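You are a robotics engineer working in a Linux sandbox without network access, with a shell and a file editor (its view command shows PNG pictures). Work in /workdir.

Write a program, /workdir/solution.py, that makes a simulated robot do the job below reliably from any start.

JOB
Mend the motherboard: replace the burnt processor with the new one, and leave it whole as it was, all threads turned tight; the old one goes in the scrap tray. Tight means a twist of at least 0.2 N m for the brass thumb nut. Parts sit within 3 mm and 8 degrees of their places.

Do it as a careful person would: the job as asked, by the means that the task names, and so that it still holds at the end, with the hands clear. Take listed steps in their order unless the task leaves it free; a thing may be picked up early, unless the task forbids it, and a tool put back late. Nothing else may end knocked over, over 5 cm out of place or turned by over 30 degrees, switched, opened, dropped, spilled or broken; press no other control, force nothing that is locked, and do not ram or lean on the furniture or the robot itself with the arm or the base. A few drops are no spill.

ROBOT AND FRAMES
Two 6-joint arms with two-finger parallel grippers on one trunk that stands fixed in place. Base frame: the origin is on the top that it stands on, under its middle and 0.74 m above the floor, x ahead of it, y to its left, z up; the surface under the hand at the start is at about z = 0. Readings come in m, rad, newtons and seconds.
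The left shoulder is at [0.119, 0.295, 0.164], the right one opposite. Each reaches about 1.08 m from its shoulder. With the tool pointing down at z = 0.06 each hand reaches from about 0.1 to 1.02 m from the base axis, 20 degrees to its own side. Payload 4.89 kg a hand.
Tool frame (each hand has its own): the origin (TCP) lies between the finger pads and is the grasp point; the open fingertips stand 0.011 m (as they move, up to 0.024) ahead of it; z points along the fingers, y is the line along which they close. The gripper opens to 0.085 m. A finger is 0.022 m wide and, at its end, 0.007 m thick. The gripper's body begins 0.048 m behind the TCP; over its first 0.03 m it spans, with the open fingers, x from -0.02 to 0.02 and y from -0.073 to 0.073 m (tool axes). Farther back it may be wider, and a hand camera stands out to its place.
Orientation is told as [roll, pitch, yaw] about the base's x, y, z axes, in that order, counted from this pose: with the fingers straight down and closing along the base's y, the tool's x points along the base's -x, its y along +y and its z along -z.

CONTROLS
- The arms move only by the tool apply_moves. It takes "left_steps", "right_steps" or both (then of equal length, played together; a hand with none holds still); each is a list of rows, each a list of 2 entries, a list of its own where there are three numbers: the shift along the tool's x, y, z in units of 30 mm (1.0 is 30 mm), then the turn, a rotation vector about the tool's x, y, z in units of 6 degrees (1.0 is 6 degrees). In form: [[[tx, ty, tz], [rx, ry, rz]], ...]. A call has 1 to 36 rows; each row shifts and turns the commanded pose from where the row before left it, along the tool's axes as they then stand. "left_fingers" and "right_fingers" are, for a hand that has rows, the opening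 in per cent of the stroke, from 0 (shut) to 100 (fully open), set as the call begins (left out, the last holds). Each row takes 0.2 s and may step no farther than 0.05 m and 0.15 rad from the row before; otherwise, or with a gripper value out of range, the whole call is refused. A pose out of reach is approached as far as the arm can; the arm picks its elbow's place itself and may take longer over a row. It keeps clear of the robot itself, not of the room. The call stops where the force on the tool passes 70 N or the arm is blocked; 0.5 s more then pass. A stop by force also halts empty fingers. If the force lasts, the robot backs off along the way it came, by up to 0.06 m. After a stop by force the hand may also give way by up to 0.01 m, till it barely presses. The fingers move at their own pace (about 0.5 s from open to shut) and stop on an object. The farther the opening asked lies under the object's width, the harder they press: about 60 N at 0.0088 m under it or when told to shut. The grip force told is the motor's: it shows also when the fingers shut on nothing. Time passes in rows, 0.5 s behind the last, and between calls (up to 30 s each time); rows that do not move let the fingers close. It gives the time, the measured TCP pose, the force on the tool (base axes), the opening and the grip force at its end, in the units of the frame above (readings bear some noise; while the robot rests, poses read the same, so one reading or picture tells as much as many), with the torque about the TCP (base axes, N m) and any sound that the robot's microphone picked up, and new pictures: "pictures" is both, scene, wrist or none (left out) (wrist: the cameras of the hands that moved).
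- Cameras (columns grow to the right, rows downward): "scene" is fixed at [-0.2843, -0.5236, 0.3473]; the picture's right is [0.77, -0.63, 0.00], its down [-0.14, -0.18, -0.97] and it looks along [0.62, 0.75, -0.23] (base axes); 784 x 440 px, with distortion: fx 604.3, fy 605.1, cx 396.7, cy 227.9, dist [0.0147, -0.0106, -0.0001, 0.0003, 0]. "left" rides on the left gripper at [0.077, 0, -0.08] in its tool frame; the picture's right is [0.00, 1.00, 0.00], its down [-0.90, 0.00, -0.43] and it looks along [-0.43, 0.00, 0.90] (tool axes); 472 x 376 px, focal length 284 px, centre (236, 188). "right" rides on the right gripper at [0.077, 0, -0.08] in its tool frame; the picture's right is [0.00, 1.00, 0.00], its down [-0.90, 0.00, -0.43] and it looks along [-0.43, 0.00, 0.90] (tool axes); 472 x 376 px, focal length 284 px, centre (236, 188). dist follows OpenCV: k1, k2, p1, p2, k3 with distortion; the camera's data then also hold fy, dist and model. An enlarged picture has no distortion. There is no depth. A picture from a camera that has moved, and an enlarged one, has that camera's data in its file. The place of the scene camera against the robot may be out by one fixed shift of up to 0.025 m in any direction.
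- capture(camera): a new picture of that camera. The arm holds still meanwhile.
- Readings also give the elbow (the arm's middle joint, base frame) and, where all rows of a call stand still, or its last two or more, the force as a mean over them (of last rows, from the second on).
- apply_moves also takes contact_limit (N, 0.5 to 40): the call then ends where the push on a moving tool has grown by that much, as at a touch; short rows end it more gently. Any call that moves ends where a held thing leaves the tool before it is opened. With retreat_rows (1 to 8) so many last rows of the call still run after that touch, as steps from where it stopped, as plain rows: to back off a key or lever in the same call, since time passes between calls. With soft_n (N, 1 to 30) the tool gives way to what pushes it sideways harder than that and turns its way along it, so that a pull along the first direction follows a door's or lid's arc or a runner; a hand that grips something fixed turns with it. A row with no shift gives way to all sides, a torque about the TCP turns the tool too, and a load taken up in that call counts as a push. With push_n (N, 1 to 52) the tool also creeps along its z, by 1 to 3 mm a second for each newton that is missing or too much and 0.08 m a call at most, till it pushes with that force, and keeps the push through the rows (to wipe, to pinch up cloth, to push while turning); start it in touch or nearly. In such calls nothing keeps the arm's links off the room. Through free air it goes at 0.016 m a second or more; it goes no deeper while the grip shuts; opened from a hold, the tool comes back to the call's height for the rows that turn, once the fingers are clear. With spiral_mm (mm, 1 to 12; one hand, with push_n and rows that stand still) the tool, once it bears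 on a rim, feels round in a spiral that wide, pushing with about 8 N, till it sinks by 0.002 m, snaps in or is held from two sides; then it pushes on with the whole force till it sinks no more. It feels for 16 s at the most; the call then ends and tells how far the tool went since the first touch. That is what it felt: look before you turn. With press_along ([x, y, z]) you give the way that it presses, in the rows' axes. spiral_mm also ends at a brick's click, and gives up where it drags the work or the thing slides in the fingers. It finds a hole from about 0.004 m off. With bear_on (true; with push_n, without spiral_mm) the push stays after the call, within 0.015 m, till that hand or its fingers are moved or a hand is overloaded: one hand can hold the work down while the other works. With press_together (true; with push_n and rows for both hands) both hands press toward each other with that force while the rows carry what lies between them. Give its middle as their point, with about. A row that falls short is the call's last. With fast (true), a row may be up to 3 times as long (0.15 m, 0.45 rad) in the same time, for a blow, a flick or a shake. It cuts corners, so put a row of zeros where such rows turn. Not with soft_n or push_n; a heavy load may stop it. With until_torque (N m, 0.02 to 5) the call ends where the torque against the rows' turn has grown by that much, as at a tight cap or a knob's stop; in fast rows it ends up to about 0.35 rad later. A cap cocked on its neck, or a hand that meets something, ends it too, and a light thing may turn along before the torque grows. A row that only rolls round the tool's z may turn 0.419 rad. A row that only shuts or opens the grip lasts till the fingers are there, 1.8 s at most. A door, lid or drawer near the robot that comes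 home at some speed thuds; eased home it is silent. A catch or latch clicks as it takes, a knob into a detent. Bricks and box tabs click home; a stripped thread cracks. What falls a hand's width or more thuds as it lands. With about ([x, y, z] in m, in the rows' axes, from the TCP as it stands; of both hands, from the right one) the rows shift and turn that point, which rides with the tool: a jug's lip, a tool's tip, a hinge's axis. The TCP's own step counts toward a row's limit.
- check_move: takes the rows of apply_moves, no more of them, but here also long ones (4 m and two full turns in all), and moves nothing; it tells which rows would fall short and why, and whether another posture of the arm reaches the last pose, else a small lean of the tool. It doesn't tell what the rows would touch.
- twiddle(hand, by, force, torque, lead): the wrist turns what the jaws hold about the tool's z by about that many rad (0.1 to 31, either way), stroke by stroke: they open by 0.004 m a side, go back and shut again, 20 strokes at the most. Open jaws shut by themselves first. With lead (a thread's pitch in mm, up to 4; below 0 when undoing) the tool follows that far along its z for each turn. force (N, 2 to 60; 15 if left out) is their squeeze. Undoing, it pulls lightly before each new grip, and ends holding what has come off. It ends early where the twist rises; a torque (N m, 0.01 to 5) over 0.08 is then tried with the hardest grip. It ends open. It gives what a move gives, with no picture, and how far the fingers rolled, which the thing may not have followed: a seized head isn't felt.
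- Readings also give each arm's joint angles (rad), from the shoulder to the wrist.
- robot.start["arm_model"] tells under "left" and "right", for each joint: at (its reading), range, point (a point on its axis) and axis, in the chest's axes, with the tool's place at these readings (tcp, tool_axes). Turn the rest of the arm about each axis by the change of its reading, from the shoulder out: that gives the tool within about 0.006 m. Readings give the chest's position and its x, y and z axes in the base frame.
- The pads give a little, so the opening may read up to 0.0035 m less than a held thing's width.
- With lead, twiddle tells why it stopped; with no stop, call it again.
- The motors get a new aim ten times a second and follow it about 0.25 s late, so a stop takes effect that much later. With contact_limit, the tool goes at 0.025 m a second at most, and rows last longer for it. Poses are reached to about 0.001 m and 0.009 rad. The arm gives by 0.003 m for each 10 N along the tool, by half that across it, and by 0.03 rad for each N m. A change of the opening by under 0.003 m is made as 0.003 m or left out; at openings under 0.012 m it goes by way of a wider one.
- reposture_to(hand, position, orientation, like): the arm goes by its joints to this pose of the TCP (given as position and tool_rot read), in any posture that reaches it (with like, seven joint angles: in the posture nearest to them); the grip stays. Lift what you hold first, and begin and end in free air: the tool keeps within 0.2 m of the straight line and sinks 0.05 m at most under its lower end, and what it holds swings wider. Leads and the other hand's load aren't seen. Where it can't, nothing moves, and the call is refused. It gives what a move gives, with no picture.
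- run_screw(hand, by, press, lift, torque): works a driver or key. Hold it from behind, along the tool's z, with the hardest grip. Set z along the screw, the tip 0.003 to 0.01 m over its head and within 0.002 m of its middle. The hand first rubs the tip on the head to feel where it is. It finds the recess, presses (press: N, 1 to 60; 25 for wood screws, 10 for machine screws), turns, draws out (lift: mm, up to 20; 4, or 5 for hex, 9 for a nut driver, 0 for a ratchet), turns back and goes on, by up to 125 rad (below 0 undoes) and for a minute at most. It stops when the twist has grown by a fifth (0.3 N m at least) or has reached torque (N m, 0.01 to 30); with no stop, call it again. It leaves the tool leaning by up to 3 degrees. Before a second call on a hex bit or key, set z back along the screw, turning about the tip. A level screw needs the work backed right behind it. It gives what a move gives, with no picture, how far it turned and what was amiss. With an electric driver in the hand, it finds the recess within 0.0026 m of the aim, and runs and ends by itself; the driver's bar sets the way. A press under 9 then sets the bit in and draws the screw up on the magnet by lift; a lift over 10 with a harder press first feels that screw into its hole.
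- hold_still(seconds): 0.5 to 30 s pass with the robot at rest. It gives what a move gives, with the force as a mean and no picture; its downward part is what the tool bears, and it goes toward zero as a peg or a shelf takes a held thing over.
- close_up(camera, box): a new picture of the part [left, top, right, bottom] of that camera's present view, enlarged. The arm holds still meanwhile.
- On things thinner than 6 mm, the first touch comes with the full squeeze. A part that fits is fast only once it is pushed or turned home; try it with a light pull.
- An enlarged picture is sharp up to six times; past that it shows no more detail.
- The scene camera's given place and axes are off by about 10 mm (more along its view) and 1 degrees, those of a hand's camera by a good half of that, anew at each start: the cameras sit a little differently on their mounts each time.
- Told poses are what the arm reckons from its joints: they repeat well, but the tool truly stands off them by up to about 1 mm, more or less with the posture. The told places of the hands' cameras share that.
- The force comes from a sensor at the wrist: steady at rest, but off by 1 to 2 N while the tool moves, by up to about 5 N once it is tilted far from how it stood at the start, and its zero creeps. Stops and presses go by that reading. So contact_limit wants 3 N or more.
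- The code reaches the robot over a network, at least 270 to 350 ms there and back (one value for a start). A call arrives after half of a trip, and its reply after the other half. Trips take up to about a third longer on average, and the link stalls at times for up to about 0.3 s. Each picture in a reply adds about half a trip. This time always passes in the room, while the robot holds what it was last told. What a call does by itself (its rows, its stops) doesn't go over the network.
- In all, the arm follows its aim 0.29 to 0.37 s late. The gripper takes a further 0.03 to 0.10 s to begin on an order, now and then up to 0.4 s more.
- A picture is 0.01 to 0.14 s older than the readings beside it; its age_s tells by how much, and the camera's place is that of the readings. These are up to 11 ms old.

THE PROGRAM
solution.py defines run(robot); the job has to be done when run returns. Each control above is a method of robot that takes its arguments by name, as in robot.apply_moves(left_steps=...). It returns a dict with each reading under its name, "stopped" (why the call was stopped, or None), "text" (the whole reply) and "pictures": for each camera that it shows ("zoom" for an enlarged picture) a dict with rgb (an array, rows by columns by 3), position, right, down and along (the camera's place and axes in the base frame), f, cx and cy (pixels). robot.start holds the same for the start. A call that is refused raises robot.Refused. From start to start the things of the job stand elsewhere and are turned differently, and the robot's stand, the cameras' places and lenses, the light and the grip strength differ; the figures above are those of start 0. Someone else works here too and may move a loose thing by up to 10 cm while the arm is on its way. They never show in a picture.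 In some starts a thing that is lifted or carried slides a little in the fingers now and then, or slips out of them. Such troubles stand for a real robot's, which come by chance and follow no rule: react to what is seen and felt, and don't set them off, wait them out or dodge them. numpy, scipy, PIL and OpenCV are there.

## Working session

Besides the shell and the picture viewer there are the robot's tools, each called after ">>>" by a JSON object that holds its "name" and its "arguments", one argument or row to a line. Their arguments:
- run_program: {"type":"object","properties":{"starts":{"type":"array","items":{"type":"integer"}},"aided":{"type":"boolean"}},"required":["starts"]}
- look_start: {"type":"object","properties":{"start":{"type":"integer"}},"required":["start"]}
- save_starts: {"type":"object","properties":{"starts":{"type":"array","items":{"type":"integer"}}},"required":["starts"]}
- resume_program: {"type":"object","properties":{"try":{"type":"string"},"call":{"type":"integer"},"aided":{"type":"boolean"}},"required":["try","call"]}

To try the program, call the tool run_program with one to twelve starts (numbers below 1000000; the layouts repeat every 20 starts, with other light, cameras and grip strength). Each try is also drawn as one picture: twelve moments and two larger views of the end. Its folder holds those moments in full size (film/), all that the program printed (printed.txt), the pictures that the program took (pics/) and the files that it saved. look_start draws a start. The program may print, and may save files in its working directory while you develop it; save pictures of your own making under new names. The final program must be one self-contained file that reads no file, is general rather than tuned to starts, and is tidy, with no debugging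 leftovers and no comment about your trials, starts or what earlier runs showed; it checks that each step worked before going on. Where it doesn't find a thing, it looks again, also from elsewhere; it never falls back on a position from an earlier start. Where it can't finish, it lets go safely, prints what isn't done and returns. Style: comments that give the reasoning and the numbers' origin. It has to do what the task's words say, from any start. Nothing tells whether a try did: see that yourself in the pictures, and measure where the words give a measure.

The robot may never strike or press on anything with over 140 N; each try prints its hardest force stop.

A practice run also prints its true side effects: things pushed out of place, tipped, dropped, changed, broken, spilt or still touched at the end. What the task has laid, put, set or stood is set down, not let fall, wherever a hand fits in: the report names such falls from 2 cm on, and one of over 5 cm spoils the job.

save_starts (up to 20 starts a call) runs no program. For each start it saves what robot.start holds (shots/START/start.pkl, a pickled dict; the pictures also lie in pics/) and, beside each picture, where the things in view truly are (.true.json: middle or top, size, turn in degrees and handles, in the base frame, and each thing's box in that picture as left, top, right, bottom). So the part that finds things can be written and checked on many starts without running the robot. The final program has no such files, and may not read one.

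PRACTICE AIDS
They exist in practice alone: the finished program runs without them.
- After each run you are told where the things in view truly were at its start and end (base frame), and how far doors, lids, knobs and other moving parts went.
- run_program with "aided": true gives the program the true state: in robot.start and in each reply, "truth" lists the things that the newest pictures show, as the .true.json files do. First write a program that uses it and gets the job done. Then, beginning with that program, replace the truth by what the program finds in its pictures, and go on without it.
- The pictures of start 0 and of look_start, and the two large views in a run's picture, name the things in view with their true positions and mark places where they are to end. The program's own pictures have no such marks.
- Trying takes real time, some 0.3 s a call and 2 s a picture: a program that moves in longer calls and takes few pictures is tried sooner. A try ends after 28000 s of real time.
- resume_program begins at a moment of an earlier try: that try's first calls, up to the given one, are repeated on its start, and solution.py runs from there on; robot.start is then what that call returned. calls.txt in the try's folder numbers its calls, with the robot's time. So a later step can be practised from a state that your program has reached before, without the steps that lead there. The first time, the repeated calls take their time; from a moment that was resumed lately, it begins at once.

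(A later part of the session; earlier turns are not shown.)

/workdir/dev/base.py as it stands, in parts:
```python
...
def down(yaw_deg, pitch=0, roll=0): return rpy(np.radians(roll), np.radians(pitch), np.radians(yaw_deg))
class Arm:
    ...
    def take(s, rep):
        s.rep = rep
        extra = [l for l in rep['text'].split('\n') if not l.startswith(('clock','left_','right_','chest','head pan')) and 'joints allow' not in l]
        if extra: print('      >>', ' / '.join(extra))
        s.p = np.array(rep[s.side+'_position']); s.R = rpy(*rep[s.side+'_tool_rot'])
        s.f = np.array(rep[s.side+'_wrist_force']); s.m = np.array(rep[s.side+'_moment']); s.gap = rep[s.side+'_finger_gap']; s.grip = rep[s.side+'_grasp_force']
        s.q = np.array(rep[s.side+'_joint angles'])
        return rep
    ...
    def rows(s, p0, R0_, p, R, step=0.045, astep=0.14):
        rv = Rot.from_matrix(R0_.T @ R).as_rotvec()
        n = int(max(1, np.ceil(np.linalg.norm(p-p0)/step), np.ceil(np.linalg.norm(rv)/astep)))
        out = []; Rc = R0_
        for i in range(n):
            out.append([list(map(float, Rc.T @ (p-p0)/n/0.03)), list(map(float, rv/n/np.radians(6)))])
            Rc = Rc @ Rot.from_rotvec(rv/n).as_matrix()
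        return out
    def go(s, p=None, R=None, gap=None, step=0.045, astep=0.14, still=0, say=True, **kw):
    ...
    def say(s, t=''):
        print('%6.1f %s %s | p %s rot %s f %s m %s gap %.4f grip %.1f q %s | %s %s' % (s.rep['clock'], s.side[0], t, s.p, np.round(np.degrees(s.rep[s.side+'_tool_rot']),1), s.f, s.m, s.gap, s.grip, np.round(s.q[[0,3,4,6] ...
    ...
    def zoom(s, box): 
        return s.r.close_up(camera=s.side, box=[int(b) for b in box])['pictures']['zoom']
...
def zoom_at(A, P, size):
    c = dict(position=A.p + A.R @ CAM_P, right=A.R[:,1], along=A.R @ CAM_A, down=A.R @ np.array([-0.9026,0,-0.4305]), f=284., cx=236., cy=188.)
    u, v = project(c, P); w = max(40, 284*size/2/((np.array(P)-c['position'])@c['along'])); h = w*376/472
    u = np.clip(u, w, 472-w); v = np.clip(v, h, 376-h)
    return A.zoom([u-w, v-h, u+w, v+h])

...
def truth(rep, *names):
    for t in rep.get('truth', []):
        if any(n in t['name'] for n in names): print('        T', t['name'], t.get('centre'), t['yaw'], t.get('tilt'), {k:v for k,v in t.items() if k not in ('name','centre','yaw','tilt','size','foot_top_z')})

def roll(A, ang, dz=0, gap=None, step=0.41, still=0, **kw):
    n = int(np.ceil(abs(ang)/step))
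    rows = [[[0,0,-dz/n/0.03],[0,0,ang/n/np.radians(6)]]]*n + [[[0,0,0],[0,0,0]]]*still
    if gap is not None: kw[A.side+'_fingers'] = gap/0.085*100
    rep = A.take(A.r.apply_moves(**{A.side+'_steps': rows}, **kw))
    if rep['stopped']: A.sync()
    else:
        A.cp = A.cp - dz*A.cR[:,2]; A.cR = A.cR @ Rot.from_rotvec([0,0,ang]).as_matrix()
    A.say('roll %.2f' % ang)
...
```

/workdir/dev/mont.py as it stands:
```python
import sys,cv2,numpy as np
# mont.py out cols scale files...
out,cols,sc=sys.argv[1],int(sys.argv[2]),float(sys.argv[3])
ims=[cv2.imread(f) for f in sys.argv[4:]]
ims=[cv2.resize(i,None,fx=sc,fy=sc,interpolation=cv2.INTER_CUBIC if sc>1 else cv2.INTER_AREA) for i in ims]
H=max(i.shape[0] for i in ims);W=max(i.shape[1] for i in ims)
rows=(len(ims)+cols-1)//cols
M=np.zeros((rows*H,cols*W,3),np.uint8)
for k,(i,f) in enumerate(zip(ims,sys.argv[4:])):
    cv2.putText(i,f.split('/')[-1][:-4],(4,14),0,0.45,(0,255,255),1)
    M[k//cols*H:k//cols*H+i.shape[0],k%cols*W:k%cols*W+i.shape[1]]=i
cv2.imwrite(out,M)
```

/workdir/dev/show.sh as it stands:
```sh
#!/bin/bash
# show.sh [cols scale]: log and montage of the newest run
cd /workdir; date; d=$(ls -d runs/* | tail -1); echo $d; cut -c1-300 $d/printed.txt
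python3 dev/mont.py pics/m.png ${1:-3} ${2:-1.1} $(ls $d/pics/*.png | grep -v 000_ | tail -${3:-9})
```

```bash
cd /workdir && python3 - <<'E'
s=open('dev/base.py').read()
s=s.replace("""        out = []; Rc = R0_
        for i in range(n):
            out.append([list(map(float, Rc.T @ (p-p0)/n/0.03)), list(map(float, rv/n/np.radians(6)))])
""","""        out = []; Rc = R0_; at = p0.copy()
        for i in range(n):
            d = np.round(Rc.T @ (p0+(p-p0)*(i+1)/n - at), 4); at = at + Rc @ d
            out.append([list(map(float, d/0.03)), list(map(float, rv/n/np.radians(6)))])
""")
s=s.replace("""    rows = [[[0,0,-dz/n/0.03],[0,0,ang/n/np.radians(6)]]]*n + [[[0,0,0],[0,0,0]]]*still
""","""    zs = np.diff(np.round(np.linspace(0,dz,n+1),4))
    rows = [[[0,0,-z/0.03],[0,0,ang/n/np.radians(6)]] for z in zs] + [[[0,0,0],[0,0,0]]]*still
""")
s+='''
def exact(A, p, R, **kw):
    p = np.array(p, float); A.go(p, R, say=False, **kw)
    for k in range(3):
        e = p - A.p; r = Rot.from_matrix(R @ A.R.T)
        print('        err', np.round(e*1000,1), np.round(np.degrees(r.as_rotvec()),2))
        if np.linalg.norm(e[:2]) < 0.0003 and r.magnitude() < 0.004: break
        A.go(A.cp+e, r.as_matrix() @ A.cR, say=False)
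    A.cp, A.cR = p, R
'''
open('dev/base.py','w').write(s)
E
cat > dev/e7.py <<'E'
def run(robot):
    R = Arm(robot,'right')
    x,y=0.165,0.05
    D=down(90)
    R.go([0.15,-0.1,0.2],D)
    exact(R,[0.063,-0.121,0.09],down(99),gap=0.055); zoom_at(R,[0.063,-0.121,0.02],0.08)
    R.go([0.063,-0.121,0.037],step=0.01,contact_limit=5); R.go(gap=0.037,still=2)
    R.go([0.063,-0.121,0.15]); R.zoom([146,170,326,320])
    R.go([x,y,0.15],D); exact(R,[x,y,0.065],D); truth(robot.capture(camera='right'),'proc')
    R.go([x,y,0.052],step=0.004,contact_limit=4)
    for k in range(8): R.go(R.cp-[0,0,0.001],still=1)
    truth(robot.capture(camera='right'),'proc')
    R.go(gap=0.052,still=2); R.go([x,y,0.14]); R.go([x,y+0.04,0.15]); zoom_at(R,[x,y,0.03],0.09)
    R.go([0.3,-0.3,0.2],say=False); exact(R,[0.519,-0.471,0.1],D,gap=0.066); R.go([0.519,-0.471,0.036]); R.go(gap=0.046,still=2); R.go([0.519,-0.471,0.15])
    R.go([x,y,0.16]); exact(R,[x,y,0.085],D); truth(robot.capture(camera='right'),'sink','proc')
    R.go([x,y,0.06],step=0.003,contact_limit=4); R.go(gap=0.066,still=2); R.go([x,y,0.15]); truth(robot.capture(camera='right'),'sink','proc')
    R.go([0.3,-0.3,0.2],say=False); exact(R,[0.388,-0.342,0.1],D,gap=0.025); R.go([0.388,-0.342,0.028]); R.go(gap=0.008,still=2); R.go([0.388,-0.342,0.15])
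    R.go([x,y,0.16]); exact(R,[x,y,0.128],D); truth(robot.capture(camera='right'),'bar')
    R.go([x,y,0.075],step=0.003,contact_limit=4); R.go(gap=0.03,still=2); R.go([x,y,0.15]); truth(robot.capture(camera='right'),'sink','bar')
    R.go([0.3,-0.3,0.2],say=False); exact(R,[0.36,-0.469,0.1],D,gap=0.04); R.go([0.36,-0.469,0.028]); R.go(gap=0.022,still=2); R.go([0.36,-0.469,0.15])
    R.go([x,y+0.05,0.16]); exact(R,[x,y+0.05,0.13],D); truth(robot.capture(camera='right'),'nut')
    R.go([x,y+0.05,0.095],step=0.002,contact_limit=4); truth(robot.capture(camera='right'),'nut')
E
cat dev/base.py dev/e7.py > solution.py
```

```text
(no output)
```

>>> {"name": "resume_program", "arguments": {
  "try": "runs/008_start4",
  "call": 174,
  "aided": true
}}

```text
start 4: the program ran to its end; ended at 578 s after 82 calls; force stops 0; side effects: pc nut1 is still touched; picture: runs/009_start4/film.png
truly, at the start (base frame, m): new processor middle [0.063, -0.121, 0.019], turned -81.0 degrees; heat sink middle [0.165, 0.05, 0.044], turned -90.0 degrees; clamp bar middle [0.165, 0.05, 0.06], turned -90.0 degrees; brass thumb nut middle [0.165, 0.1, 0.073], turned -90.0 degrees; brass thumb nut middle [0.165, 0.0, 0.073], turned -90.0 degrees; cooling fan middle [0.165, 0.05, 0.083], turned -90.0 degrees; scrap tray inside top [0.25, -0.22, 0.004], turned -90.0 degrees; cooler leaflet middle [0.454, 0.13, 0.133], turned -86.0 degrees
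truly, at the end (base frame, m): new processor middle [0.165, 0.05, 0.029], turned -90.0 degrees; heat sink middle [0.165, 0.05, 0.045], turned -90.0 degrees; clamp bar middle [0.165, 0.05, 0.061], turned -90.0 degrees; brass thumb nut middle [0.165, 0.1, 0.079], turned -106.0 degrees; burnt processor middle [0.249, -0.22, 0.007], turned -90.0 degrees; scrap tray inside top [0.25, -0.22, 0.004], turned -90.0 degrees; pink pad middle [0.063, -0.121, 0.008], turned -81.0 degrees; cooler leaflet middle [0.454, 0.13, 0.133], turned -86.0 degrees; scrap tray middle [0.25, -0.22, 0.013], turned -90.0 degrees
gap 0.0141 grip 45.3 q [ 1.07  2.02  2.07 -0.5 ] |  
        err [-1.8 -0.5 -0.9] [0.   0.11 0.27]
        err [-0.7 -0.4  0.2] [0.   0.11 0.27]
        err [ 0.3 -0.5  0.3] [-0.11 -0.4  -0.24]
        T clamp bar [0.165, 0.05, 0.105] -90.0 0 {}
      >> stopped in row 17 (right hand): the force on the tool changed by as much as was asked; the commanded pose now lies on the row's line, as far along as the tool got
 548.5 r go [0.165 0.05  0.075] | p [0.1645 0.0494 0.084 ] rot [-0.1  0.  90.2] f [0.4 0.6 0.5] m [-0.1   0.07  0.02] gap 0.0141 grip 45.5 q [ 1.07  2.13  2.29 -0.5 ] |  
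 550.2 r go [0.1645 0.0494 0.084 ] | p [0.1644 0.0494 0.084 ] rot [-0.1  0.  90.2] f [ 0.5  0.6 -0.1] m [-0.1   0.07  0.01] gap 0.0296 grip 0.0 q [ 1.07  2.13  2.29 -0.5 ] |  
 551.4 r go [0.165 0.05  0.15 ] | p [0.1658 0.0497 0.1502] rot [-0.1 -0.1 90.2] f [ 0.7  0.6 -0.6] m [-0.1   0.11  0.  ] gap 0.0296 grip 0.1 q [ 1.07  2.04  2.1  -0.51] |  
        T heat sink [0.165, 0.05, 0.045] -90.0 0 {}
        T clamp bar [0.165, 0.05, 0.061] -90.0 0 {}
        err [2.  1.4 0.1] [-0.29 -0.11  0.27]
        err [-0.3  0.   0.2] [ 0.52 -0.11 -0.18]
        err [-0.5 -0.5 -0.7] [-0.11  0.52  0.28]
 561.3 r go [ 0.36  -0.469  0.028] | p [ 0.359  -0.4682  0.0283] rot [ 0.1 -0.1 90.2] f [0.5 0.7 0. ] m [-0.12  0.07  0.02] gap 0.0397 grip 0.1 q [-0.62  2.65  2.5  -2.19] |  
 563.0 r go [ 0.36  -0.469  0.028] | p [ 0.359  -0.4682  0.028 ] rot [ 0.  -0.1 90.2] f [0.5 0.5 0.6] m [-0.11  0.06  0.01] gap 0.0253 grip 20.8 q [-0.62  2.65  2.5  -2.19] |  
 564.5 r go [ 0.36  -0.469  0.15 ] | p [ 0.3591 -0.4692  0.1499] rot [ 0.  -0.1 90.2] f [ 0.   0.9 -1. ] m [-0.15  0.   -0.01] gap 0.0253 grip 20.7 q [-0.62  2.43  1.97 -2.2 ] |  
 568.4 r go [0.165 0.1   0.16 ] | p [0.1631 0.0996 0.1618] rot [ 0.  -0.1 90.2] f [ 0.3  0.4 -0.4] m [-0.07  0.06  0.01] gap 0.0253 grip 20.7 q [ 1.12  1.9   2.05 -0.46] |  
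        err [ 1.6  0.5 -1.6] [-0.06 -0.   -0.18]
        err [ 0.2  0.5 -0.1] [-0.06 -0.   -0.18]
        err [ 0.1 -0.7  0. ] [-0.11  0.    0.27]
        T brass thumb nut [0.166, 0.099, 0.11] -106.0 0 {}
      >> stopped in row 18 (right hand): the force on the tool changed by as much as was asked; the commanded pose now lies on the row's line, as far along as the tool got
 577.6 r go [0.165 0.1   0.095] | p [0.1651 0.1003 0.0997] rot [ 0.  -0.1 89.7] f [0.7 0.9 0.4] m [-0.08  0.15  0.02] gap 0.0253 grip 20.1 q [ 1.12  1.98  2.22 -0.45] |  
        T brass thumb nut [0.165, 0.1, 0.079] -106.0 0 {}
```

```bash
/workdir/dev/show.sh 4 0.8 12 | cut -c1-150 | sed 's/the force on the tool changed.*/touch/'; tail -1 $(ls -d /workdir/runs/* | tail -1)/calls.txt
```

```text
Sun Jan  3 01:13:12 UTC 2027
runs/009_start4
 458.1 r go [ 0.15 -0.1   0.2 ] | p [ 0.1499 -0.1     0.1999] rot [-0.1 -0.5 89.9] f [0.8 0.9 0.1] m [-0.15  0.13  0.  ] gap 0.0520 grip 0.1 q [ 0.88 
        err [ 0.4 -0.2  0.5] [-0.23  0.37  0.11]
        err [-0.1 -0.5  0.1] [ 0.16 -0.27  0.22]
        err [ 0.   0.8 -0.6] [ 0.16 -0.27  0.22]
 466.7 r go [ 0.063 -0.121  0.037] | p [ 0.0629 -0.1206  0.0373] rot [-0.3 -0.3 99.4] f [0.6 0.7 0.6] m [-0.1   0.09  0.01] gap 0.0552 grip 0.0 q [ 1.
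 468.4 r go [ 0.063 -0.121  0.037] | p [ 0.0629 -0.1206  0.0372] rot [-0.3 -0.3 99.4] f [0.5 0.6 0. ] m [-0.09  0.08  0.01] gap 0.0400 grip 19.7 q [ 1
 469.9 r go [ 0.063 -0.121  0.15 ] | p [ 0.0627 -0.1212  0.15  ] rot [-0.3 -0.2 99.3] f [ 0.4  0.6 -0.7] m [-0.09  0.07 -0.01] gap 0.0400 grip 19.6 q 
 472.3 r go [0.165 0.05  0.15 ] | p [0.1642 0.0507 0.1506] rot [-0.1 -0.3 90.3] f [ 0.2  0.4 -0.6] m [-0.07  0.03  0.  ] gap 0.0400 grip 20.1 q [ 1.07
        err [ 0.7 -0.9 -0.6] [-0.29  0.23 -0.3 ]
        err [-0.3 -0.2 -0.6] [0.11 0.23 0.1 ]
        err [ 0.8 -0.2  0.7] [ 0.17 -0.4  -0.41]
        T new processor [0.165, 0.049, 0.048] -90.0 0 {}
 479.3 r go [0.165 0.05  0.052] | p [0.1652 0.0503 0.0524] rot [-0.2 -0.3 89.8] f [ 0.4  0.8 -0.5] m [-0.12  0.06  0.  ] gap 0.0400 grip 19.6 q [ 1.07
 480.5 r go [0.165 0.05  0.051] | p [0.1653 0.0503 0.0514] rot [-0.2 -0.3 89.8] f [0.4 0.8 0. ] m [-0.13  0.07  0.01] gap 0.0400 grip 19.8 q [ 1.07  2
 481.8 r go [0.165 0.05  0.05 ] | p [0.1653 0.0501 0.0501] rot [-0.2 -0.3 89.8] f [0.3 0.9 0.1] m [-0.15  0.06  0.  ] gap 0.0400 grip 19.6 q [ 1.07  2
 483.2 r go [0.165 0.05  0.049] | p [0.1654 0.0501 0.049 ] rot [-0.2 -0.3 89.8] f [ 0.1  0.8 -0.3] m [-0.12  0.03  0.  ] gap 0.0400 grip 20.0 q [ 1.07
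 484.5 r go [0.165 0.05  0.048] | p [0.1655 0.0503 0.0483] rot [-0.2 -0.3 89.9] f [0.5 1.1 0.2] m [-0.11  0.06  0.01] gap 0.0400 grip 20.3 q [ 1.07  2
 485.8 r go [0.165 0.05  0.047] | p [0.1655 0.0503 0.0483] rot [-0.2 -0.3 89.9] f [0.7 1.1 0.2] m [-0.08  0.08  0.02] gap 0.0400 grip 19.4 q [ 1.07  2
 487.1 r go [0.165 0.05  0.046] | p [0.1651 0.0503 0.047 ] rot [-0.2 -0.3 89.9] f [ 0.2  1.1 -0.1] m [-0.07  0.07  0.01] gap 0.0400 grip 19.5 q [ 1.07
 488.4 r go [0.165 0.05  0.045] | p [0.1652 0.0504 0.0461] rot [-0.2 -0.3 89.9] f [0.5 1.4 0.8] m [-0.1   0.05  0.03] gap 0.0400 grip 19.9 q [ 1.07  2
 489.7 r go [0.165 0.05  0.044] | p [0.1651 0.0504 0.046 ] rot [-0.2 -0.4 89.9] f [-0.1  3.1  4.9] m [-0.08  0.07  0.04] gap 0.0400 grip 19.8 q [ 1.07
        T new processor [0.165, 0.05, 0.029] -90.0 0 {}
 492.2 r go [0.165 0.05  0.044] | p [0.1651 0.0504 0.046 ] rot [-0.2 -0.3 89.9] f [ 0.5  0.2 -0.1] m [-0.03  0.09  0.01] gap 0.0520 grip 0.1 q [ 1.07 
 493.7 r go [0.165 0.05  0.14 ] | p [0.1648 0.0489 0.1406] rot [-0.2 -0.4 89.9] f [ 0.3  0.8 -0.3] m [-0.13  0.04 -0.01] gap 0.0520 grip 0.1 q [ 1.07 
 494.8 r go [0.165 0.09  0.15 ] | p [0.1651 0.0892 0.1506] rot [-0.2 -0.2 89.9] f [ 0.4  0.5 -0.1] m [-0.09  0.05  0.  ] gap 0.0520 grip 0.1 q [ 1.11 
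        err [1.3 1.7 0.3] [-0.4   0.11  0.1 ]
        err [0.6 0.4 0.2] [0.23 0.11 0.1 ]
        err [-0.4 -0.5 -0.4] [0.23 0.11 0.1 ]
 505.5 r go [ 0.519 -0.471  0.036] | p [ 0.5183 -0.4705  0.0356] rot [-0.1 -0.4 89.9] f [0.3 0.3 0. ] m [-0.06  0.05  0.  ] gap 0.0659 grip 0.0 q [-0.
 507.2 r go [ 0.519 -0.471  0.036] | p [ 0.5184 -0.4706  0.0361] rot [ 0.2 -0.3 89.9] f [0.4 0.7 0.4] m [-0.1   0.03  0.  ] gap 0.0499 grip 31.1 q [-0
 508.7 r go [ 0.519 -0.471  0.15 ] | p [ 0.5183 -0.4716  0.1502] rot [ 0.3 -0.3 89.9] f [ 0.4  0.2 -0.7] m [-0.05  0.05 -0.01] gap 0.0499 grip 31.4 q 
 512.6 r go [0.165 0.05  0.16 ] | p [0.1641 0.0485 0.1628] rot [ 0.3 -0.3 89.9] f [ 0.3  0.2 -0.6] m [-0.05  0.04  0.01] gap 0.0499 grip 30.7 q [ 1.06
        err [ 1.4  0.5 -3.4] [-0.34 -0.17  0.1 ]
        err [-0.6 -0.3  0.8] [ 0.23  0.17 -0.41]
        err [ 0.3 -0.1 -0.4] [-0.4  -0.29  0.33]
        T new processor [0.165, 0.05, 0.029] -90.0 0 {}
        T heat sink [0.165, 0.049, 0.062] -90.0 1 {}
      >> stopped in row 7 (right hand): touch
 520.1 r go [0.165 0.05  0.06 ] | p [0.1655 0.0499 0.0718] rot [-0.2  0.1 90.2] f [ 0.4  1.1 -1.2] m [-0.09  0.07 -0.01] gap 0.0499 grip 30.7 q [ 1.07
 521.8 r go [0.1655 0.0499 0.0718] | p [0.1655 0.0499 0.072 ] rot [-0.2  0.1 90.2] f [ 0.6  0.7 -0.2] m [-0.1   0.09  0.  ] gap 0.0664 grip 0.0 q [ 1.
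 523.1 r go [0.165 0.05  0.15 ] | p [0.1649 0.0497 0.1505] rot [-0.2  0.  90.2] f [ 0.7  0.9 -0.4] m [-0.14  0.12  0.  ] gap 0.0664 grip 0.1 q [ 1.07 
        T new processor [0.165, 0.05, 0.029] -90.0 0 {}
        T heat sink [0.165, 0.05, 0.045] -90.0 0 {}
        err [ 0.7  0.8 -1.5] [-0.11 -0.11  0.22]
        err [ 0.  -0.1 -0.6] [ 0.52  0.06 -0.18]
        err [ 0.2 -0.4  0.6] [-0.11  0.11 -0.24]
 532.6 r go [ 0.388 -0.342  0.028] | p [ 0.3872 -0.3418  0.0283] rot [ 0.   0.  89.7] f [0.5 0.5 0.2] m [-0.08  0.07  0.02] gap 0.0248 grip 0.1 q [-0.
 534.4 r go [ 0.388 -0.342  0.028] | p [ 0.3872 -0.3418  0.0285] rot [-0.1 -0.1 89.7] f [0.2 0.6 0. ] m [-0.1   0.05  0.01] gap 0.0141 grip 46.0 q [-0
 535.9 r go [ 0.388 -0.342  0.15 ] | p [ 0.3873 -0.3421  0.1506] rot [-0.1  0.  89.7] f [ 0.9  0.7 -0.4] m [-0.11  0.14  0.  ] gap 0.0141 grip 45.5 q 
 539.2 r go [0.165 0.05  0.16 ] | p [0.1663 0.0505 0.1606] rot [-0.1 -0.1 89.7] f [ 0.8  0.4 -0.6] m [-0.06  0.11  0.01] gap 0.0141 grip 45.3 q [ 1.07
        err [-1.8 -0.5 -0.9] [0.   0.11 0.27]
        err [-0.7 -0.4  0.2] [0.   0.11 0.27]
        err [ 0.3 -0.5  0.3] [-0.11 -0.4  -0.24]
        T clamp bar [0.165, 0.05, 0.105] -90.0 0 {}
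      >> stopped in row 17 (right hand): touch
 548.5 r go [0.165 0.05  0.075] | p [0.1645 0.0494 0.084 ] rot [-0.1  0.  90.2] f [0.4 0.6 0.5] m [-0.1   0.07  0.02] gap 0.0141 grip 45.5 q [ 1.07  2
 550.2 r go [0.1645 0.0494 0.084 ] | p [0.1644 0.0494 0.084 ] rot [-0.1  0.  90.2] f [ 0.5  0.6 -0.1] m [-0.1   0.07  0.01] gap 0.0296 grip 0.0 q [ 1.
 551.4 r go [0.165 0.05  0.15 ] | p [0.1658 0.0497 0.1502] rot [-0.1 -0.1 90.2] f [ 0.7  0.6 -0.6] m [-0.1   0.11  0.  ] gap 0.0296 grip 0.1 q [ 1.07 
        T heat sink [0.165, 0.05, 0.045] -90.0 0 {}
        T clamp bar [0.165, 0.05, 0.061] -90.0 0 {}
        err [2.  1.4 0.1] [-0.29 -0.11  0.27]
        err [-0.3  0.   0.2] [ 0.52 -0.11 -0.18]
        err [-0.5 -0.5 -0.7] [-0.11  0.52  0.28]
 561.3 r go [ 0.36  -0.469  0.028] | p [ 0.359  -0.4682  0.0283] rot [ 0.1 -0.1 90.2] f [0.5 0.7 0. ] m [-0.12  0.07  0.02] gap 0.0397 grip 0.1 q [-0.
 563.0 r go [ 0.36  -0.469  0.028] | p [ 0.359  -0.4682  0.028 ] rot [ 0.  -0.1 90.2] f [0.5 0.5 0.6] m [-0.11  0.06  0.01] gap 0.0253 grip 20.8 q [-0
 564.5 r go [ 0.36  -0.469  0.15 ] | p [ 0.3591 -0.4692  0.1499] rot [ 0.  -0.1 90.2] f [ 0.   0.9 -1. ] m [-0.15  0.   -0.01] gap 0.0253 grip 20.7 q 
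 568.4 r go [0.165 0.1   0.16 ] | p [0.1631 0.0996 0.1618] rot [ 0.  -0.1 90.2] f [ 0.3  0.4 -0.4] m [-0.07  0.06  0.01] gap 0.0253 grip 20.7 q [ 1.12
        err [ 1.6  0.5 -1.6] [-0.06 -0.   -0.18]
        err [ 0.2  0.5 -0.1] [-0.06 -0.   -0.18]
        err [ 0.1 -0.7  0. ] [-0.11  0.    0.27]
        T brass thumb nut [0.166, 0.099, 0.11] -106.0 0 {}
      >> stopped in row 18 (right hand): touch
 577.6 r go [0.165 0.1   0.095] | p [0.1651 0.1003 0.0997] rot [ 0.  -0.1 89.7] f [0.7 0.9 0.4] m [-0.08  0.15  0.02] gap 0.0253 grip 20.1 q [ 1.12  1
        T brass thumb nut [0.165, 0.1, 0.079] -106.0 0 {}
256 577.9 s capture
```

View /workdir/pics/m.png

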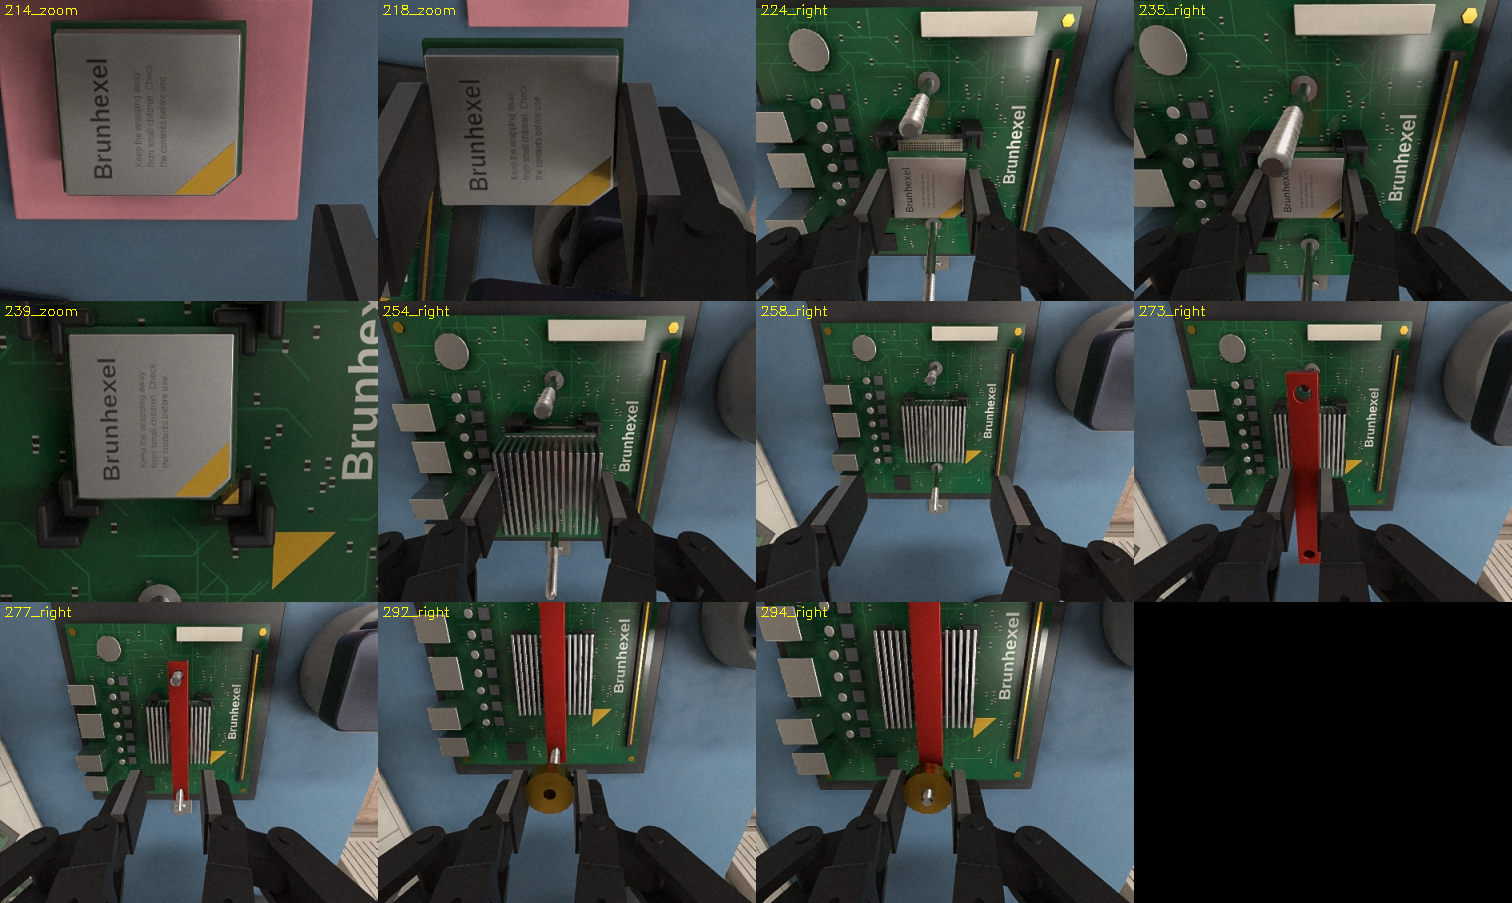

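```bash
cd /workdir && cat > dev/e8.py <<'E'
def run(robot):
    R = Arm(robot,'right')
    x,y=0.165,0.05
    D=down(90)
    R.go(R.cp-[0,0,0.001],still=2)
    roll(R, 2.9-R.q[6], dz=-0.0005); truth(robot.capture(camera='right'),'nut')
    for k in range(9):
        R.go(gap=0.036,say=False); roll(R,-2.9-R.q[6]); R.go(gap=0.021,still=1,say=False)
        roll(R,5.8,dz=-0.0009,until_torque=0.12)
        if k<2: truth(robot.capture(camera='right'),'nut')
        if R.rep['stopped']: break
    truth(robot.capture(camera='right'),'nut','bar')
    R.take(robot.twiddle(hand='right',by=3,force=30,torque=0.3,lead=1.0)); R.say('tw')
    print(R.rep['text'][-300:])
    R.go(gap=0.04); R.go([x,y+0.05,0.14]); roll(R,-0.5-R.q[6]); R.go([x,y+0.05,0.15],D); truth(robot.capture(camera='right'),'nut','bar')
    R.go([0.3,-0.3,0.2],say=False); R.go([0.421,-0.47,0.1],D,gap=0.04); R.go([0.421,-0.47,0.028]); R.go(gap=0.022,still=2); R.go([0.421,-0.47,0.15])
    R.go([x,y-0.05,0.16]); exact(R,[x,y-0.05,0.13],D); R.go(R.cp+[0.002,0,0]); truth(robot.capture(camera='right'),'nut')
    R.go(R.cp*[1,1,0]+[0,0,0.095],step=0.002,contact_limit=4); truth(robot.capture(camera='right'),'nut')
    R.go(still=3,push_n=5,spiral_mm=4); truth(robot.capture(camera='right'),'nut')
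E
cat dev/base.py dev/e8.py > solution.py
```

```text
(no output)
```

>>> {"name": "resume_program", "arguments": {
  "try": "runs/009_start4",
  "call": 256,
  "aided": true
}}

```text
start 4: the program ran to its end; ended at 749 s after 64 calls; force stops 0; side effects: pc nut2 is still touched; picture: runs/010_start4/film.png
truly, at the start (base frame, m): new processor middle [0.063, -0.121, 0.019], turned -81.0 degrees; heat sink middle [0.165, 0.05, 0.044], turned -90.0 degrees; clamp bar middle [0.165, 0.05, 0.06], turned -90.0 degrees; brass thumb nut middle [0.165, 0.1, 0.073], turned -90.0 degrees; brass thumb nut middle [0.165, 0.0, 0.073], turned -90.0 degrees; cooling fan middle [0.165, 0.05, 0.083], turned -90.0 degrees; scrap tray inside top [0.25, -0.22, 0.004], turned -90.0 degrees; cooler leaflet middle [0.454, 0.13, 0.133], turned -86.0 degrees
truly, at the end (base frame, m): heat sink middle [0.165, 0.049, 0.044], turned -90.0 degrees; clamp bar middle [0.165, 0.05, 0.065], turned -89.0 degrees; brass thumb nut middle [0.165, 0.1, 0.07], turned -108.0 degrees; brass thumb nut middle [0.165, 0.0, 0.086], turned -176.0 degrees; pink pad middle [0.063, -0.121, 0.008], turned -81.0 degrees; scrap tray middle [0.25, -0.22, 0.013], turned -90.0 degrees; cooler leaflet middle [0.454, 0.13, 0.133], turned -86.0 degrees
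 0.  98. ] f [ 0.8  0.9 -0.6] m [-0.15  0.11  0.01] gap 0.0413 grip 0.1 q [ 1.12  1.91  2.08 -0.6 ] |  
        T clamp bar [0.165, 0.05, 0.065] -89.0 9 {}
        T brass thumb nut [0.165, 0.1, 0.07] -108.0 0 {}
 724.5 r go [ 0.421 -0.47   0.1  ] | p [ 0.421  -0.47    0.1005] rot [-0.3 -0.1 90. ] f [0.5 1.4 0.5] m [-0.23  0.09  0.02] gap 0.0413 grip 0.0 q [-0.52  2.4   2.24 -2.09] |  
 725.8 r go [ 0.421 -0.47   0.028] | p [ 0.4224 -0.4696  0.0288] rot [-0.3  0.1 90.1] f [0.6 0.8 0.5] m [-0.13  0.09  0.03] gap 0.0413 grip 0.0 q [-0.51  2.5   2.52 -2.08] |  
 727.7 r go [ 0.421 -0.47   0.028] | p [ 0.4222 -0.4701  0.0289] rot [-0.4  0.1 90.1] f [0.9 1.1 0.6] m [-0.15  0.11  0.02] gap 0.0259 grip 25.2 q [-0.51  2.5   2.53 -2.09] |  
 729.2 r go [ 0.421 -0.47   0.15 ] | p [ 0.4213 -0.4697  0.1511] rot [-0.4  0.2 90.1] f [ 0.7  1.2 -0.5] m [-0.2   0.1   0.01] gap 0.0259 grip 25.1 q [-0.52  2.32  2.06 -2.09] |  
 732.7 r go [0.165 0.    0.16 ] | p [0.1649 0.0002 0.1587] rot [-0.4  0.1 90.1] f [ 0.4  0.9 -0.3] m [-0.13  0.05  0.01] gap 0.0259 grip 25.9 q [ 1.02  2.14  2.07 -0.56] |  
        err [-0.1 -0.3  1.5] [ 0.23  0.4  -0.13]
        err [-0.3 -0.4  0.4] [ 0.11 -0.11 -0.13]
        err [-0.3 -0.2 -0.4] [-0.4  -0.11  0.39]
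 738.3 r go [0.167 0.    0.13 ] | p [ 0.1673 -0.001   0.1301] rot [ 0.1  0.1 90.1] f [ 0.7  0.7 -0.4] m [-0.13  0.09  0.01] gap 0.0259 grip 25.5 q [ 1.    2.19  2.15 -0.57] |  
        T brass thumb nut [0.165, 0.1, 0.07] -108.0 0 {}
        T brass thumb nut [0.167, -0.001, 0.109] -176.0 0 {}
      >> stopped in row 6 (right hand): the force on the tool changed by as much as was asked; the commanded pose now lies on the row's line, as far along as the tool got
 740.9 r go [0.167 0.    0.095] | p [ 0.1674 -0.0006  0.1218] rot [ 0.1  0.1 90.1] f [0.7 0.9 0.4] m [-0.13  0.11  0.02] gap 0.0259 grip 25.4 q [ 1.    2.2   2.18 -0.56] |  
        T brass thumb nut [0.165, 0.1, 0.07] -108.0 0 {}
        T brass thumb nut [0.167, -0.001, 0.101] -176.0 0 {}
      >> the right tool went since the first touch: [-0.0027, 0.0008, -0.0146] / stopped in row 4 (right hand): it sank and bears again, or is held from two sides; the commanded pose is now the measured one
 747.9 r go [ 0.1674 -0.0006  0.1218] | p [0.1647 0.0003 0.1073] rot [ 0.1  0.2 90.1] f [0.6 0.9 1.2] m [-0.11  0.07  0.02] gap 0.0259 grip 25.0 q [ 1.01  2.22  2.22 -0.56] |  
        T brass thumb nut [0.165, 0.1, 0.07] -108.0 0 {}
        T brass thumb nut [0.165, 0.0, 0.086] -176.0 4 {}
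```

```bash
/workdir/dev/show.sh 4 0.8 12 | grep -v '^left_\|^right_\|^chest' | sed 's/the force on the tool changed.*/touch/' | cut -c1-250; tail -1 $(ls -d /workdir/runs/* | tail -1)/calls.txt
```

```text
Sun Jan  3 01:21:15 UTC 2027
runs/010_start4
      >> taken
 579.6 r go [0.1648 0.1005 0.0988] | p [0.1648 0.1005 0.0998] rot [ 0.   0.  90.1] f [0.3 3.7 2.1] m [0.02 0.12 0.  ] gap 0.0253 grip 21.1 q [ 1.12  1.98  2.22 -0.46] |  
 582.3 r roll 3.36 | p [0.165  0.0994 0.099 ] rot [  -0.3   -0.1 -102.6] f [-0.2  0.7  3. ] m [-0.12  0.04  0.05] gap 0.0253 grip 21.0 q [1.11 1.98 2.21 2.9 ] |  
        T brass thumb nut [0.165, 0.1, 0.078] 62.0 0 {}
 588.0 r roll -5.80 | p [0.165  0.1    0.0976] rot [  -0.2   -0.5 -129.6] f [ 0.5  0.7 -0.2] m [-0.13  0.08  0.01] gap 0.0365 grip 0.2 q [ 1.11  1.97  2.21 -2.91] |  
 594.1 r roll 5.80 | p [0.1652 0.1001 0.0969] rot [  -0.2   -0.1 -102.4] f [ 0.4  0.5 -0.4] m [-0.13  0.07  0.02] gap 0.0253 grip 29.8 q [1.12 1.98 2.22 2.9 ] |  
        T brass thumb nut [0.165, 0.1, 0.077] 91.0 0 {}
 599.8 r roll -5.80 | p [0.1652 0.1002 0.0972] rot [   0.1   -0.3 -129.7] f [ 0.8  0.7 -0.3] m [-0.12  0.1   0.  ] gap 0.0365 grip 0.0 q [ 1.12  1.98  2.22 -2.9 ] |  
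 606.2 r roll 5.80 | p [0.1649 0.0998 0.0962] rot [  -0.2    0.  -101.9] f [ 0.6  0.7 -0.3] m [-0.14  0.07  0.02] gap 0.0253 grip 29.4 q [1.11 1.98 2.22 2.89] |  
        T brass thumb nut [0.165, 0.1, 0.076] 121.0 0 {}
 612.0 r roll -5.79 | p [0.1649 0.0996 0.0966] rot [  -0.1   -0.2 -130.1] f [ 0.3  0.2 -0.2] m [-0.04  0.04  0.01] gap 0.0365 grip 0.0 q [ 1.12  1.98  2.22 -2.9 ] |  
 619.3 r roll 5.80 | p [0.1649 0.0997 0.0957] rot [  -0.2    0.  -102.6] f [0.3 0.9 0.1] m [-0.15  0.07  0.03] gap 0.0253 grip 29.9 q [1.11 1.98 2.22 2.91] |  
 624.5 r roll -5.80 | p [0.1652 0.1    0.0952] rot [   0.    -0.4 -129.7] f [0.3 0.9 0.1] m [-0.14  0.05  0.01] gap 0.0365 grip 0.1 q [ 1.12  1.98  2.22 -2.9 ] |  
 630.6 r roll 5.80 | p [0.1653 0.1    0.0943] rot [  -0.2    0.  -102.2] f [ 0.2  1.  -0.2] m [-0.17 -0.03  0.04] gap 0.0253 grip 29.6 q [1.12 1.98 2.23 2.9 ] |  
 635.7 r roll -5.80 | p [0.1653 0.1    0.0943] rot [  -0.1    0.  -129.8] f [0.6 0.8 0. ] m [-0.13  0.07 -0.01] gap 0.0365 grip 0.0 q [ 1.12  1.98  2.23 -2.9 ] |  
 642.1 r roll 5.80 | p [0.1651 0.1    0.0937] rot [  -0.2   -0.1 -102.2] f [0.6 1.  0.3] m [-0.17  0.07 -0.02] gap 0.0253 grip 29.7 q [1.12 1.98 2.23 2.9 ] |  
 647.3 r roll -5.80 | p [0.1652 0.1002 0.0933] rot [   0.    -0.2 -130. ] f [ 0.7  0.7 -0.1] m [-0.11  0.1  -0.01] gap 0.0365 grip 0.1 q [ 1.12  1.98  2.22 -2.9 ] |  
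 654.1 r roll 5.80 | p [0.1649 0.1002 0.0926] rot [  -0.3    0.  -102.5] f [0.2 0.8 0.7] m [-0.15  0.04  0.03] gap 0.0253 grip 29.3 q [1.11 1.99 2.23 2.9 ] |  
 659.2 r roll -5.80 | p [0.165  0.1003 0.0924] rot [   0.    -0.3 -129.7] f [0.6 0.6 0.1] m [-0.07  0.1   0.01] gap 0.0365 grip 0.1 q [ 1.12  1.98  2.23 -2.9 ] |  
 665.4 r roll 5.80 | p [0.1652 0.1002 0.0916] rot [  -0.2    0.  -102.2] f [0.3 1.2 0. ] m [-0.19  0.05  0.03] gap 0.0253 grip 29.3 q [1.11 1.99 2.24 2.9 ] |  
 670.6 r roll -5.80 | p [0.1651 0.1001 0.0917] rot [   0.1   -0.3 -129.9] f [ 0.4  1.  -0.2] m [-0.16  0.07  0.02] gap 0.0365 grip 0.0 q [ 1.12  1.98  2.23 -2.9 ] |  
 676.2 r roll 5.80 | p [0.1652 0.0998 0.0909] rot [  -0.2   -0.1 -102.4] f [0.7 0.2 0. ] m [-0.07  0.1   0.01] gap 0.0253 grip 29.0 q [1.12 1.99 2.23 2.9 ] |  
 681.5 r roll -5.80 | p [0.1651 0.0999 0.0906] rot [  -0.1    0.  -129.8] f [0.7 1.2 0.3] m [-0.19  0.1   0.01] gap 0.0365 grip 0.1 q [ 1.12  1.99  2.24 -2.9 ] |  
      >> stopped in row 13 (right hand): the torque grew by the amount asked; the commanded pose is now the measured one
 687.8 r roll 5.80 | p [0.1652 0.0999 0.0906] rot [  0.    0.2 -13.3] f [0.9 1.  0.5] m [-0.13  0.11 -0.02] gap 0.0253 grip 33.3 q [1.11 1.99 2.24 1.35] |  
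        T clamp bar [0.165, 0.05, 0.064] -89.0 8 {}
        T brass thumb nut [0.165, 0.1, 0.07] 60.0 0 {}
      >> fingers rolled: 2.461 / strokes: 3 / stopped: the twist at the wrist rose to the torque asked for
 712.9 r tw | p [0.165  0.1001 0.0903] rot [ 0.   0.1 -5.5] f [ 0.7  0.9 -0.2] m [-0.14  0.1   0.02] gap 0.0381 grip 0.1 q [1.12 1.99 2.24 1.21] |  
0.251, 0.0, 1.99, 2.241, 1.569, 1.211]
head pan, tilt: [-0.038, 1.25]
fingers rolled: 2.461
strokes: 3
stopped: the twist at the wrist rose to the torque asked for
 714.6 r go [0.1652 0.0999 0.0906] | p [0.165  0.1001 0.0902] rot [ 0.   0.1 -5.5] f [ 0.3  0.7 -0.1] m [-0.11  0.05  0.01] gap 0.0413 grip 0.0 q [1.12 1.99 2.24 1.21] |  
 715.9 r go [0.165 0.1   0.14 ] | p [0.1649 0.0996 0.1397] rot [ 0.1  0.1 -5.5] f [ 0.7  1.2 -0.4] m [-0.19  0.11  0.  ] gap 0.0413 grip 0.1 q [1.12 1.93 2.11 1.21] |  
 717.8 r roll -1.71 | p [0.165  0.0998 0.1394] rot [ 0.2  0.1 92.8] f [ 0.4  1.  -0.4] m [-0.15  0.07  0.01] gap 0.0413 grip 0.1 q [ 1.12  1.92  2.1  -0.5 ] |  
 718.9 r go [0.165 0.1   0.15 ] | p [0.1649 0.0997 0.1499] rot [ 0.1  0.  98. ] f [ 0.8  0.9 -0.6] m [-0.15  0.11  0.01] gap 0.0413 grip 0.1 q [ 1.12  1.91  2.08 -0.6 ] |  
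        T clamp bar [0.165, 0.05, 0.065] -89.0 9 {}
        T brass thumb nut [0.165, 0.1, 0.07] -108.0 0 {}
 724.5 r go [ 0.421 -0.47   0.1  ] | p [ 0.421  -0.47    0.1005] rot [-0.3 -0.1 90. ] f [0.5 1.4 0.5] m [-0.23  0.09  0.02] gap 0.0413 grip 0.0 q [-0.52  2.4   2.24 -2.09] |  
 725.8 r go [ 0.421 -0.47   0.028] | p [ 0.4224 -0.4696  0.0288] rot [-0.3  0.1 90.1] f [0.6 0.8 0.5] m [-0.13  0.09  0.03] gap 0.0413 grip 0.0 q [-0.51  2.5   2.52 -2.08] |  
 727.7 r go [ 0.421 -0.47   0.028] | p [ 0.4222 -0.4701  0.0289] rot [-0.4  0.1 90.1] f [0.9 1.1 0.6] m [-0.15  0.11  0.02] gap 0.0259 grip 25.2 q [-0.51  2.5   2.53 -2.09] |  
 729.2 r go [ 0.421 -0.47   0.15 ] | p [ 0.4213 -0.4697  0.1511] rot [-0.4  0.2 90.1] f [ 0.7  1.2 -0.5] m [-0.2   0.1   0.01] gap 0.0259 grip 25.1 q [-0.52  2.32  2.06 -2.09] |  
 732.7 r go [0.165 0.    0.16 ] | p [0.1649 0.0002 0.1587] rot [-0.4  0.1 90.1] f [ 0.4  0.9 -0.3] m [-0.13  0.05  0.01] gap 0.0259 grip 25.9 q [ 1.02  2.14  2.07 -0.56] |  
        err [-0.1 -0.3  1.5] [ 0.23  0.4  -0.13]
        err [-0.3 -0.4  0.4] [ 0.11 -0.11 -0.13]
        err [-0.3 -0.2 -0.4] [-0.4  -0.11  0.39]
 738.3 r go [0.167 0.    0.13 ] | p [ 0.1673 -0.001   0.1301] rot [ 0.1  0.1 90.1] f [ 0.7  0.7 -0.4] m [-0.13  0.09  0.01] gap 0.0259 grip 25.5 q [ 1.    2.19  2.15 -0.57] |  
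        T brass thumb nut [0.165, 0.1, 0.07] -108.0 0 {}
        T brass thumb nut [0.167, -0.001, 0.109] -176.0 0 {}
      >> stopped in row 6 (right hand): touch
 740.9 r go [0.167 0.    0.095] | p [ 0.1674 -0.0006  0.1218] rot [ 0.1  0.1 90.1] f [0.7 0.9 0.4] m [-0.13  0.11  0.02] gap 0.0259 grip 25.4 q [ 1.    2.2   2.18 -0.56] |  
        T brass thumb nut [0.165, 0.1, 0.07] -108.0 0 {}
        T brass thumb nut [0.167, -0.001, 0.101] -176.0 0 {}
      >> the right tool went since the first touch: [-0.0027, 0.0008, -0.0146] / stopped in row 4 (right hand): it sank and bears again, or is held from two sides; the commanded pose is now the measured one
 747.9 r go [ 0.1674 -0.0006  0.1218] | p [0.1647 0.0003 0.1073] rot [ 0.1  0.2 90.1] f [0.6 0.9 1.2] m [-0.11  0.07  0.02] gap 0.0259 grip 25.0 q [ 1.01  2.22  2.22 -0.56] |  
        T brass thumb nut [0.165, 0.1, 0.07] -108.0 0 {}
        T brass thumb nut [0.165, 0.0, 0.086] -176.0 4 {}
320 748.2 s capture
```

```bash
cd /workdir && cat > dev/e9.py <<'E'
def chk(A, path):
    rows=[]; p,R=A.cp,A.cR
    for p1,R1 in path:
        p1=np.array(p1,float); rows+=A.rows(p,R,p1,R1,1.0,1.0); p,R=p1,R1
    r=A.r.check_move(**{A.side+'_steps':rows})
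    return len(rows), r
def run(robot):
    L = Arm(robot,'left'); R = Arm(robot,'right')
    L.go(L.cp*[1,1,0]+[0,0,0.42]); L.go([0.45,0.2,0.5])
    R.go(R.cp*[1,1,0]+[0,0,0.42]); R.go([0.25,-0.12,0.3],down(0),gap=0.052)
    first=True
    for x,y,a in [(0.105,-0.071,-55),(0.089,-0.095,-108),(0.029,-0.203,-59),(0.045,-0.144,-64),(0.008,-0.202,-125),(0.008,-0.132,-67),(0.12,-0.001,-72),(0.035,-0.174,-67),(0.04,-0.11,-118),(0.104,0,-71),(0.042,-0.178,-125),(0.075,-0.166,-72)]:
        for yaw in (a+180,a,a+90,a+270):
            n,r=chk(R,[([0.25,-0.12,0.25],down(yaw/2)),([0.25,-0.12,0.25],down(yaw)),([x,y,0.15],down(yaw)),([x,y,0.09],down(yaw)),([x,y,0.04],down(yaw))])
            if first: print({k:v for k,v in r.items()}); first=False
            print(x,y,yaw,n,r['text'][:230].replace('\n',' / '))
    for x,y in [(0.25,-0.32),(0.275,-0.29),(0.238,-0.237)]:
        for yaw in (90,0,-90,150):
            n,r=chk(R,[([0.25,-0.12,0.25],down(yaw/2)),([0.25,-0.12,0.25],down(yaw)),([x,y,0.15],down(yaw)),([x,y,0.09],down(yaw)),([x,y,0.028],down(yaw))])
            print('tray',x,y,yaw,n,r['text'][:230].replace('\n',' / '))
    for yaw in (0,90,180,-90):
        n,r=chk(R,[([0.25,-0.12,0.25],down(yaw/2)),([0.25,-0.12,0.25],down(yaw)),([0.165,0.2,0.15],down(yaw)),([0.165,0.2,0.09],down(yaw))])
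        print('nut',yaw,n,r['text'][:230].replace('\n',' / '))
    robot.capture(camera='scene')
E
cat dev/base.py dev/e9.py > solution.py
cat > dev/room.py <<'E'
import pickle,numpy as np,cv2
out=[]
for i in (1,4,7,10,17,19):
    c=pickle.load(open(f'shots/{i}/start.pkl','rb'))['pictures']['scene']
    xs=np.arange(0.8,-0.2,-0.004); ys=np.arange(1.0,-1.0,-0.004)
    P=np.stack([*np.meshgrid(xs,ys,indexing='ij'),np.zeros((len(xs),len(ys)))],-1)
    d=P-c['position']; z=d@c['along']
    im=cv2.remap(c['rgb'],(c['cx']+c['f']*(d@c['right'])/z).astype('f4'),(c['cy']+c['fy']*(d@c['down'])/z).astype('f4'),1)
    for y in np.arange(-0.8,0.9,0.2): cv2.line(im,(int((1-y)/0.004),0),(int((1-y)/0.004),250),(255,255,0),1); cv2.putText(im,'%.1f'%y,(int((1-y)/0.004),245),0,0.35,(255,255,255))
    for x in np.arange(0,0.7,0.2): cv2.line(im,(0,int((0.8-x)/0.004)),(500,int((0.8-x)/0.004)),(255,255,0),1)
    cv2.putText(im,str(i),(5,20),0,0.7,(255,0,0),2); out.append(im)
cv2.imwrite('pics/m.png',np.vstack([np.hstack(out[:3]),np.hstack(out[3:])])[...,::-1])
E
python3 dev/room.py
```

```text
(no output)
```

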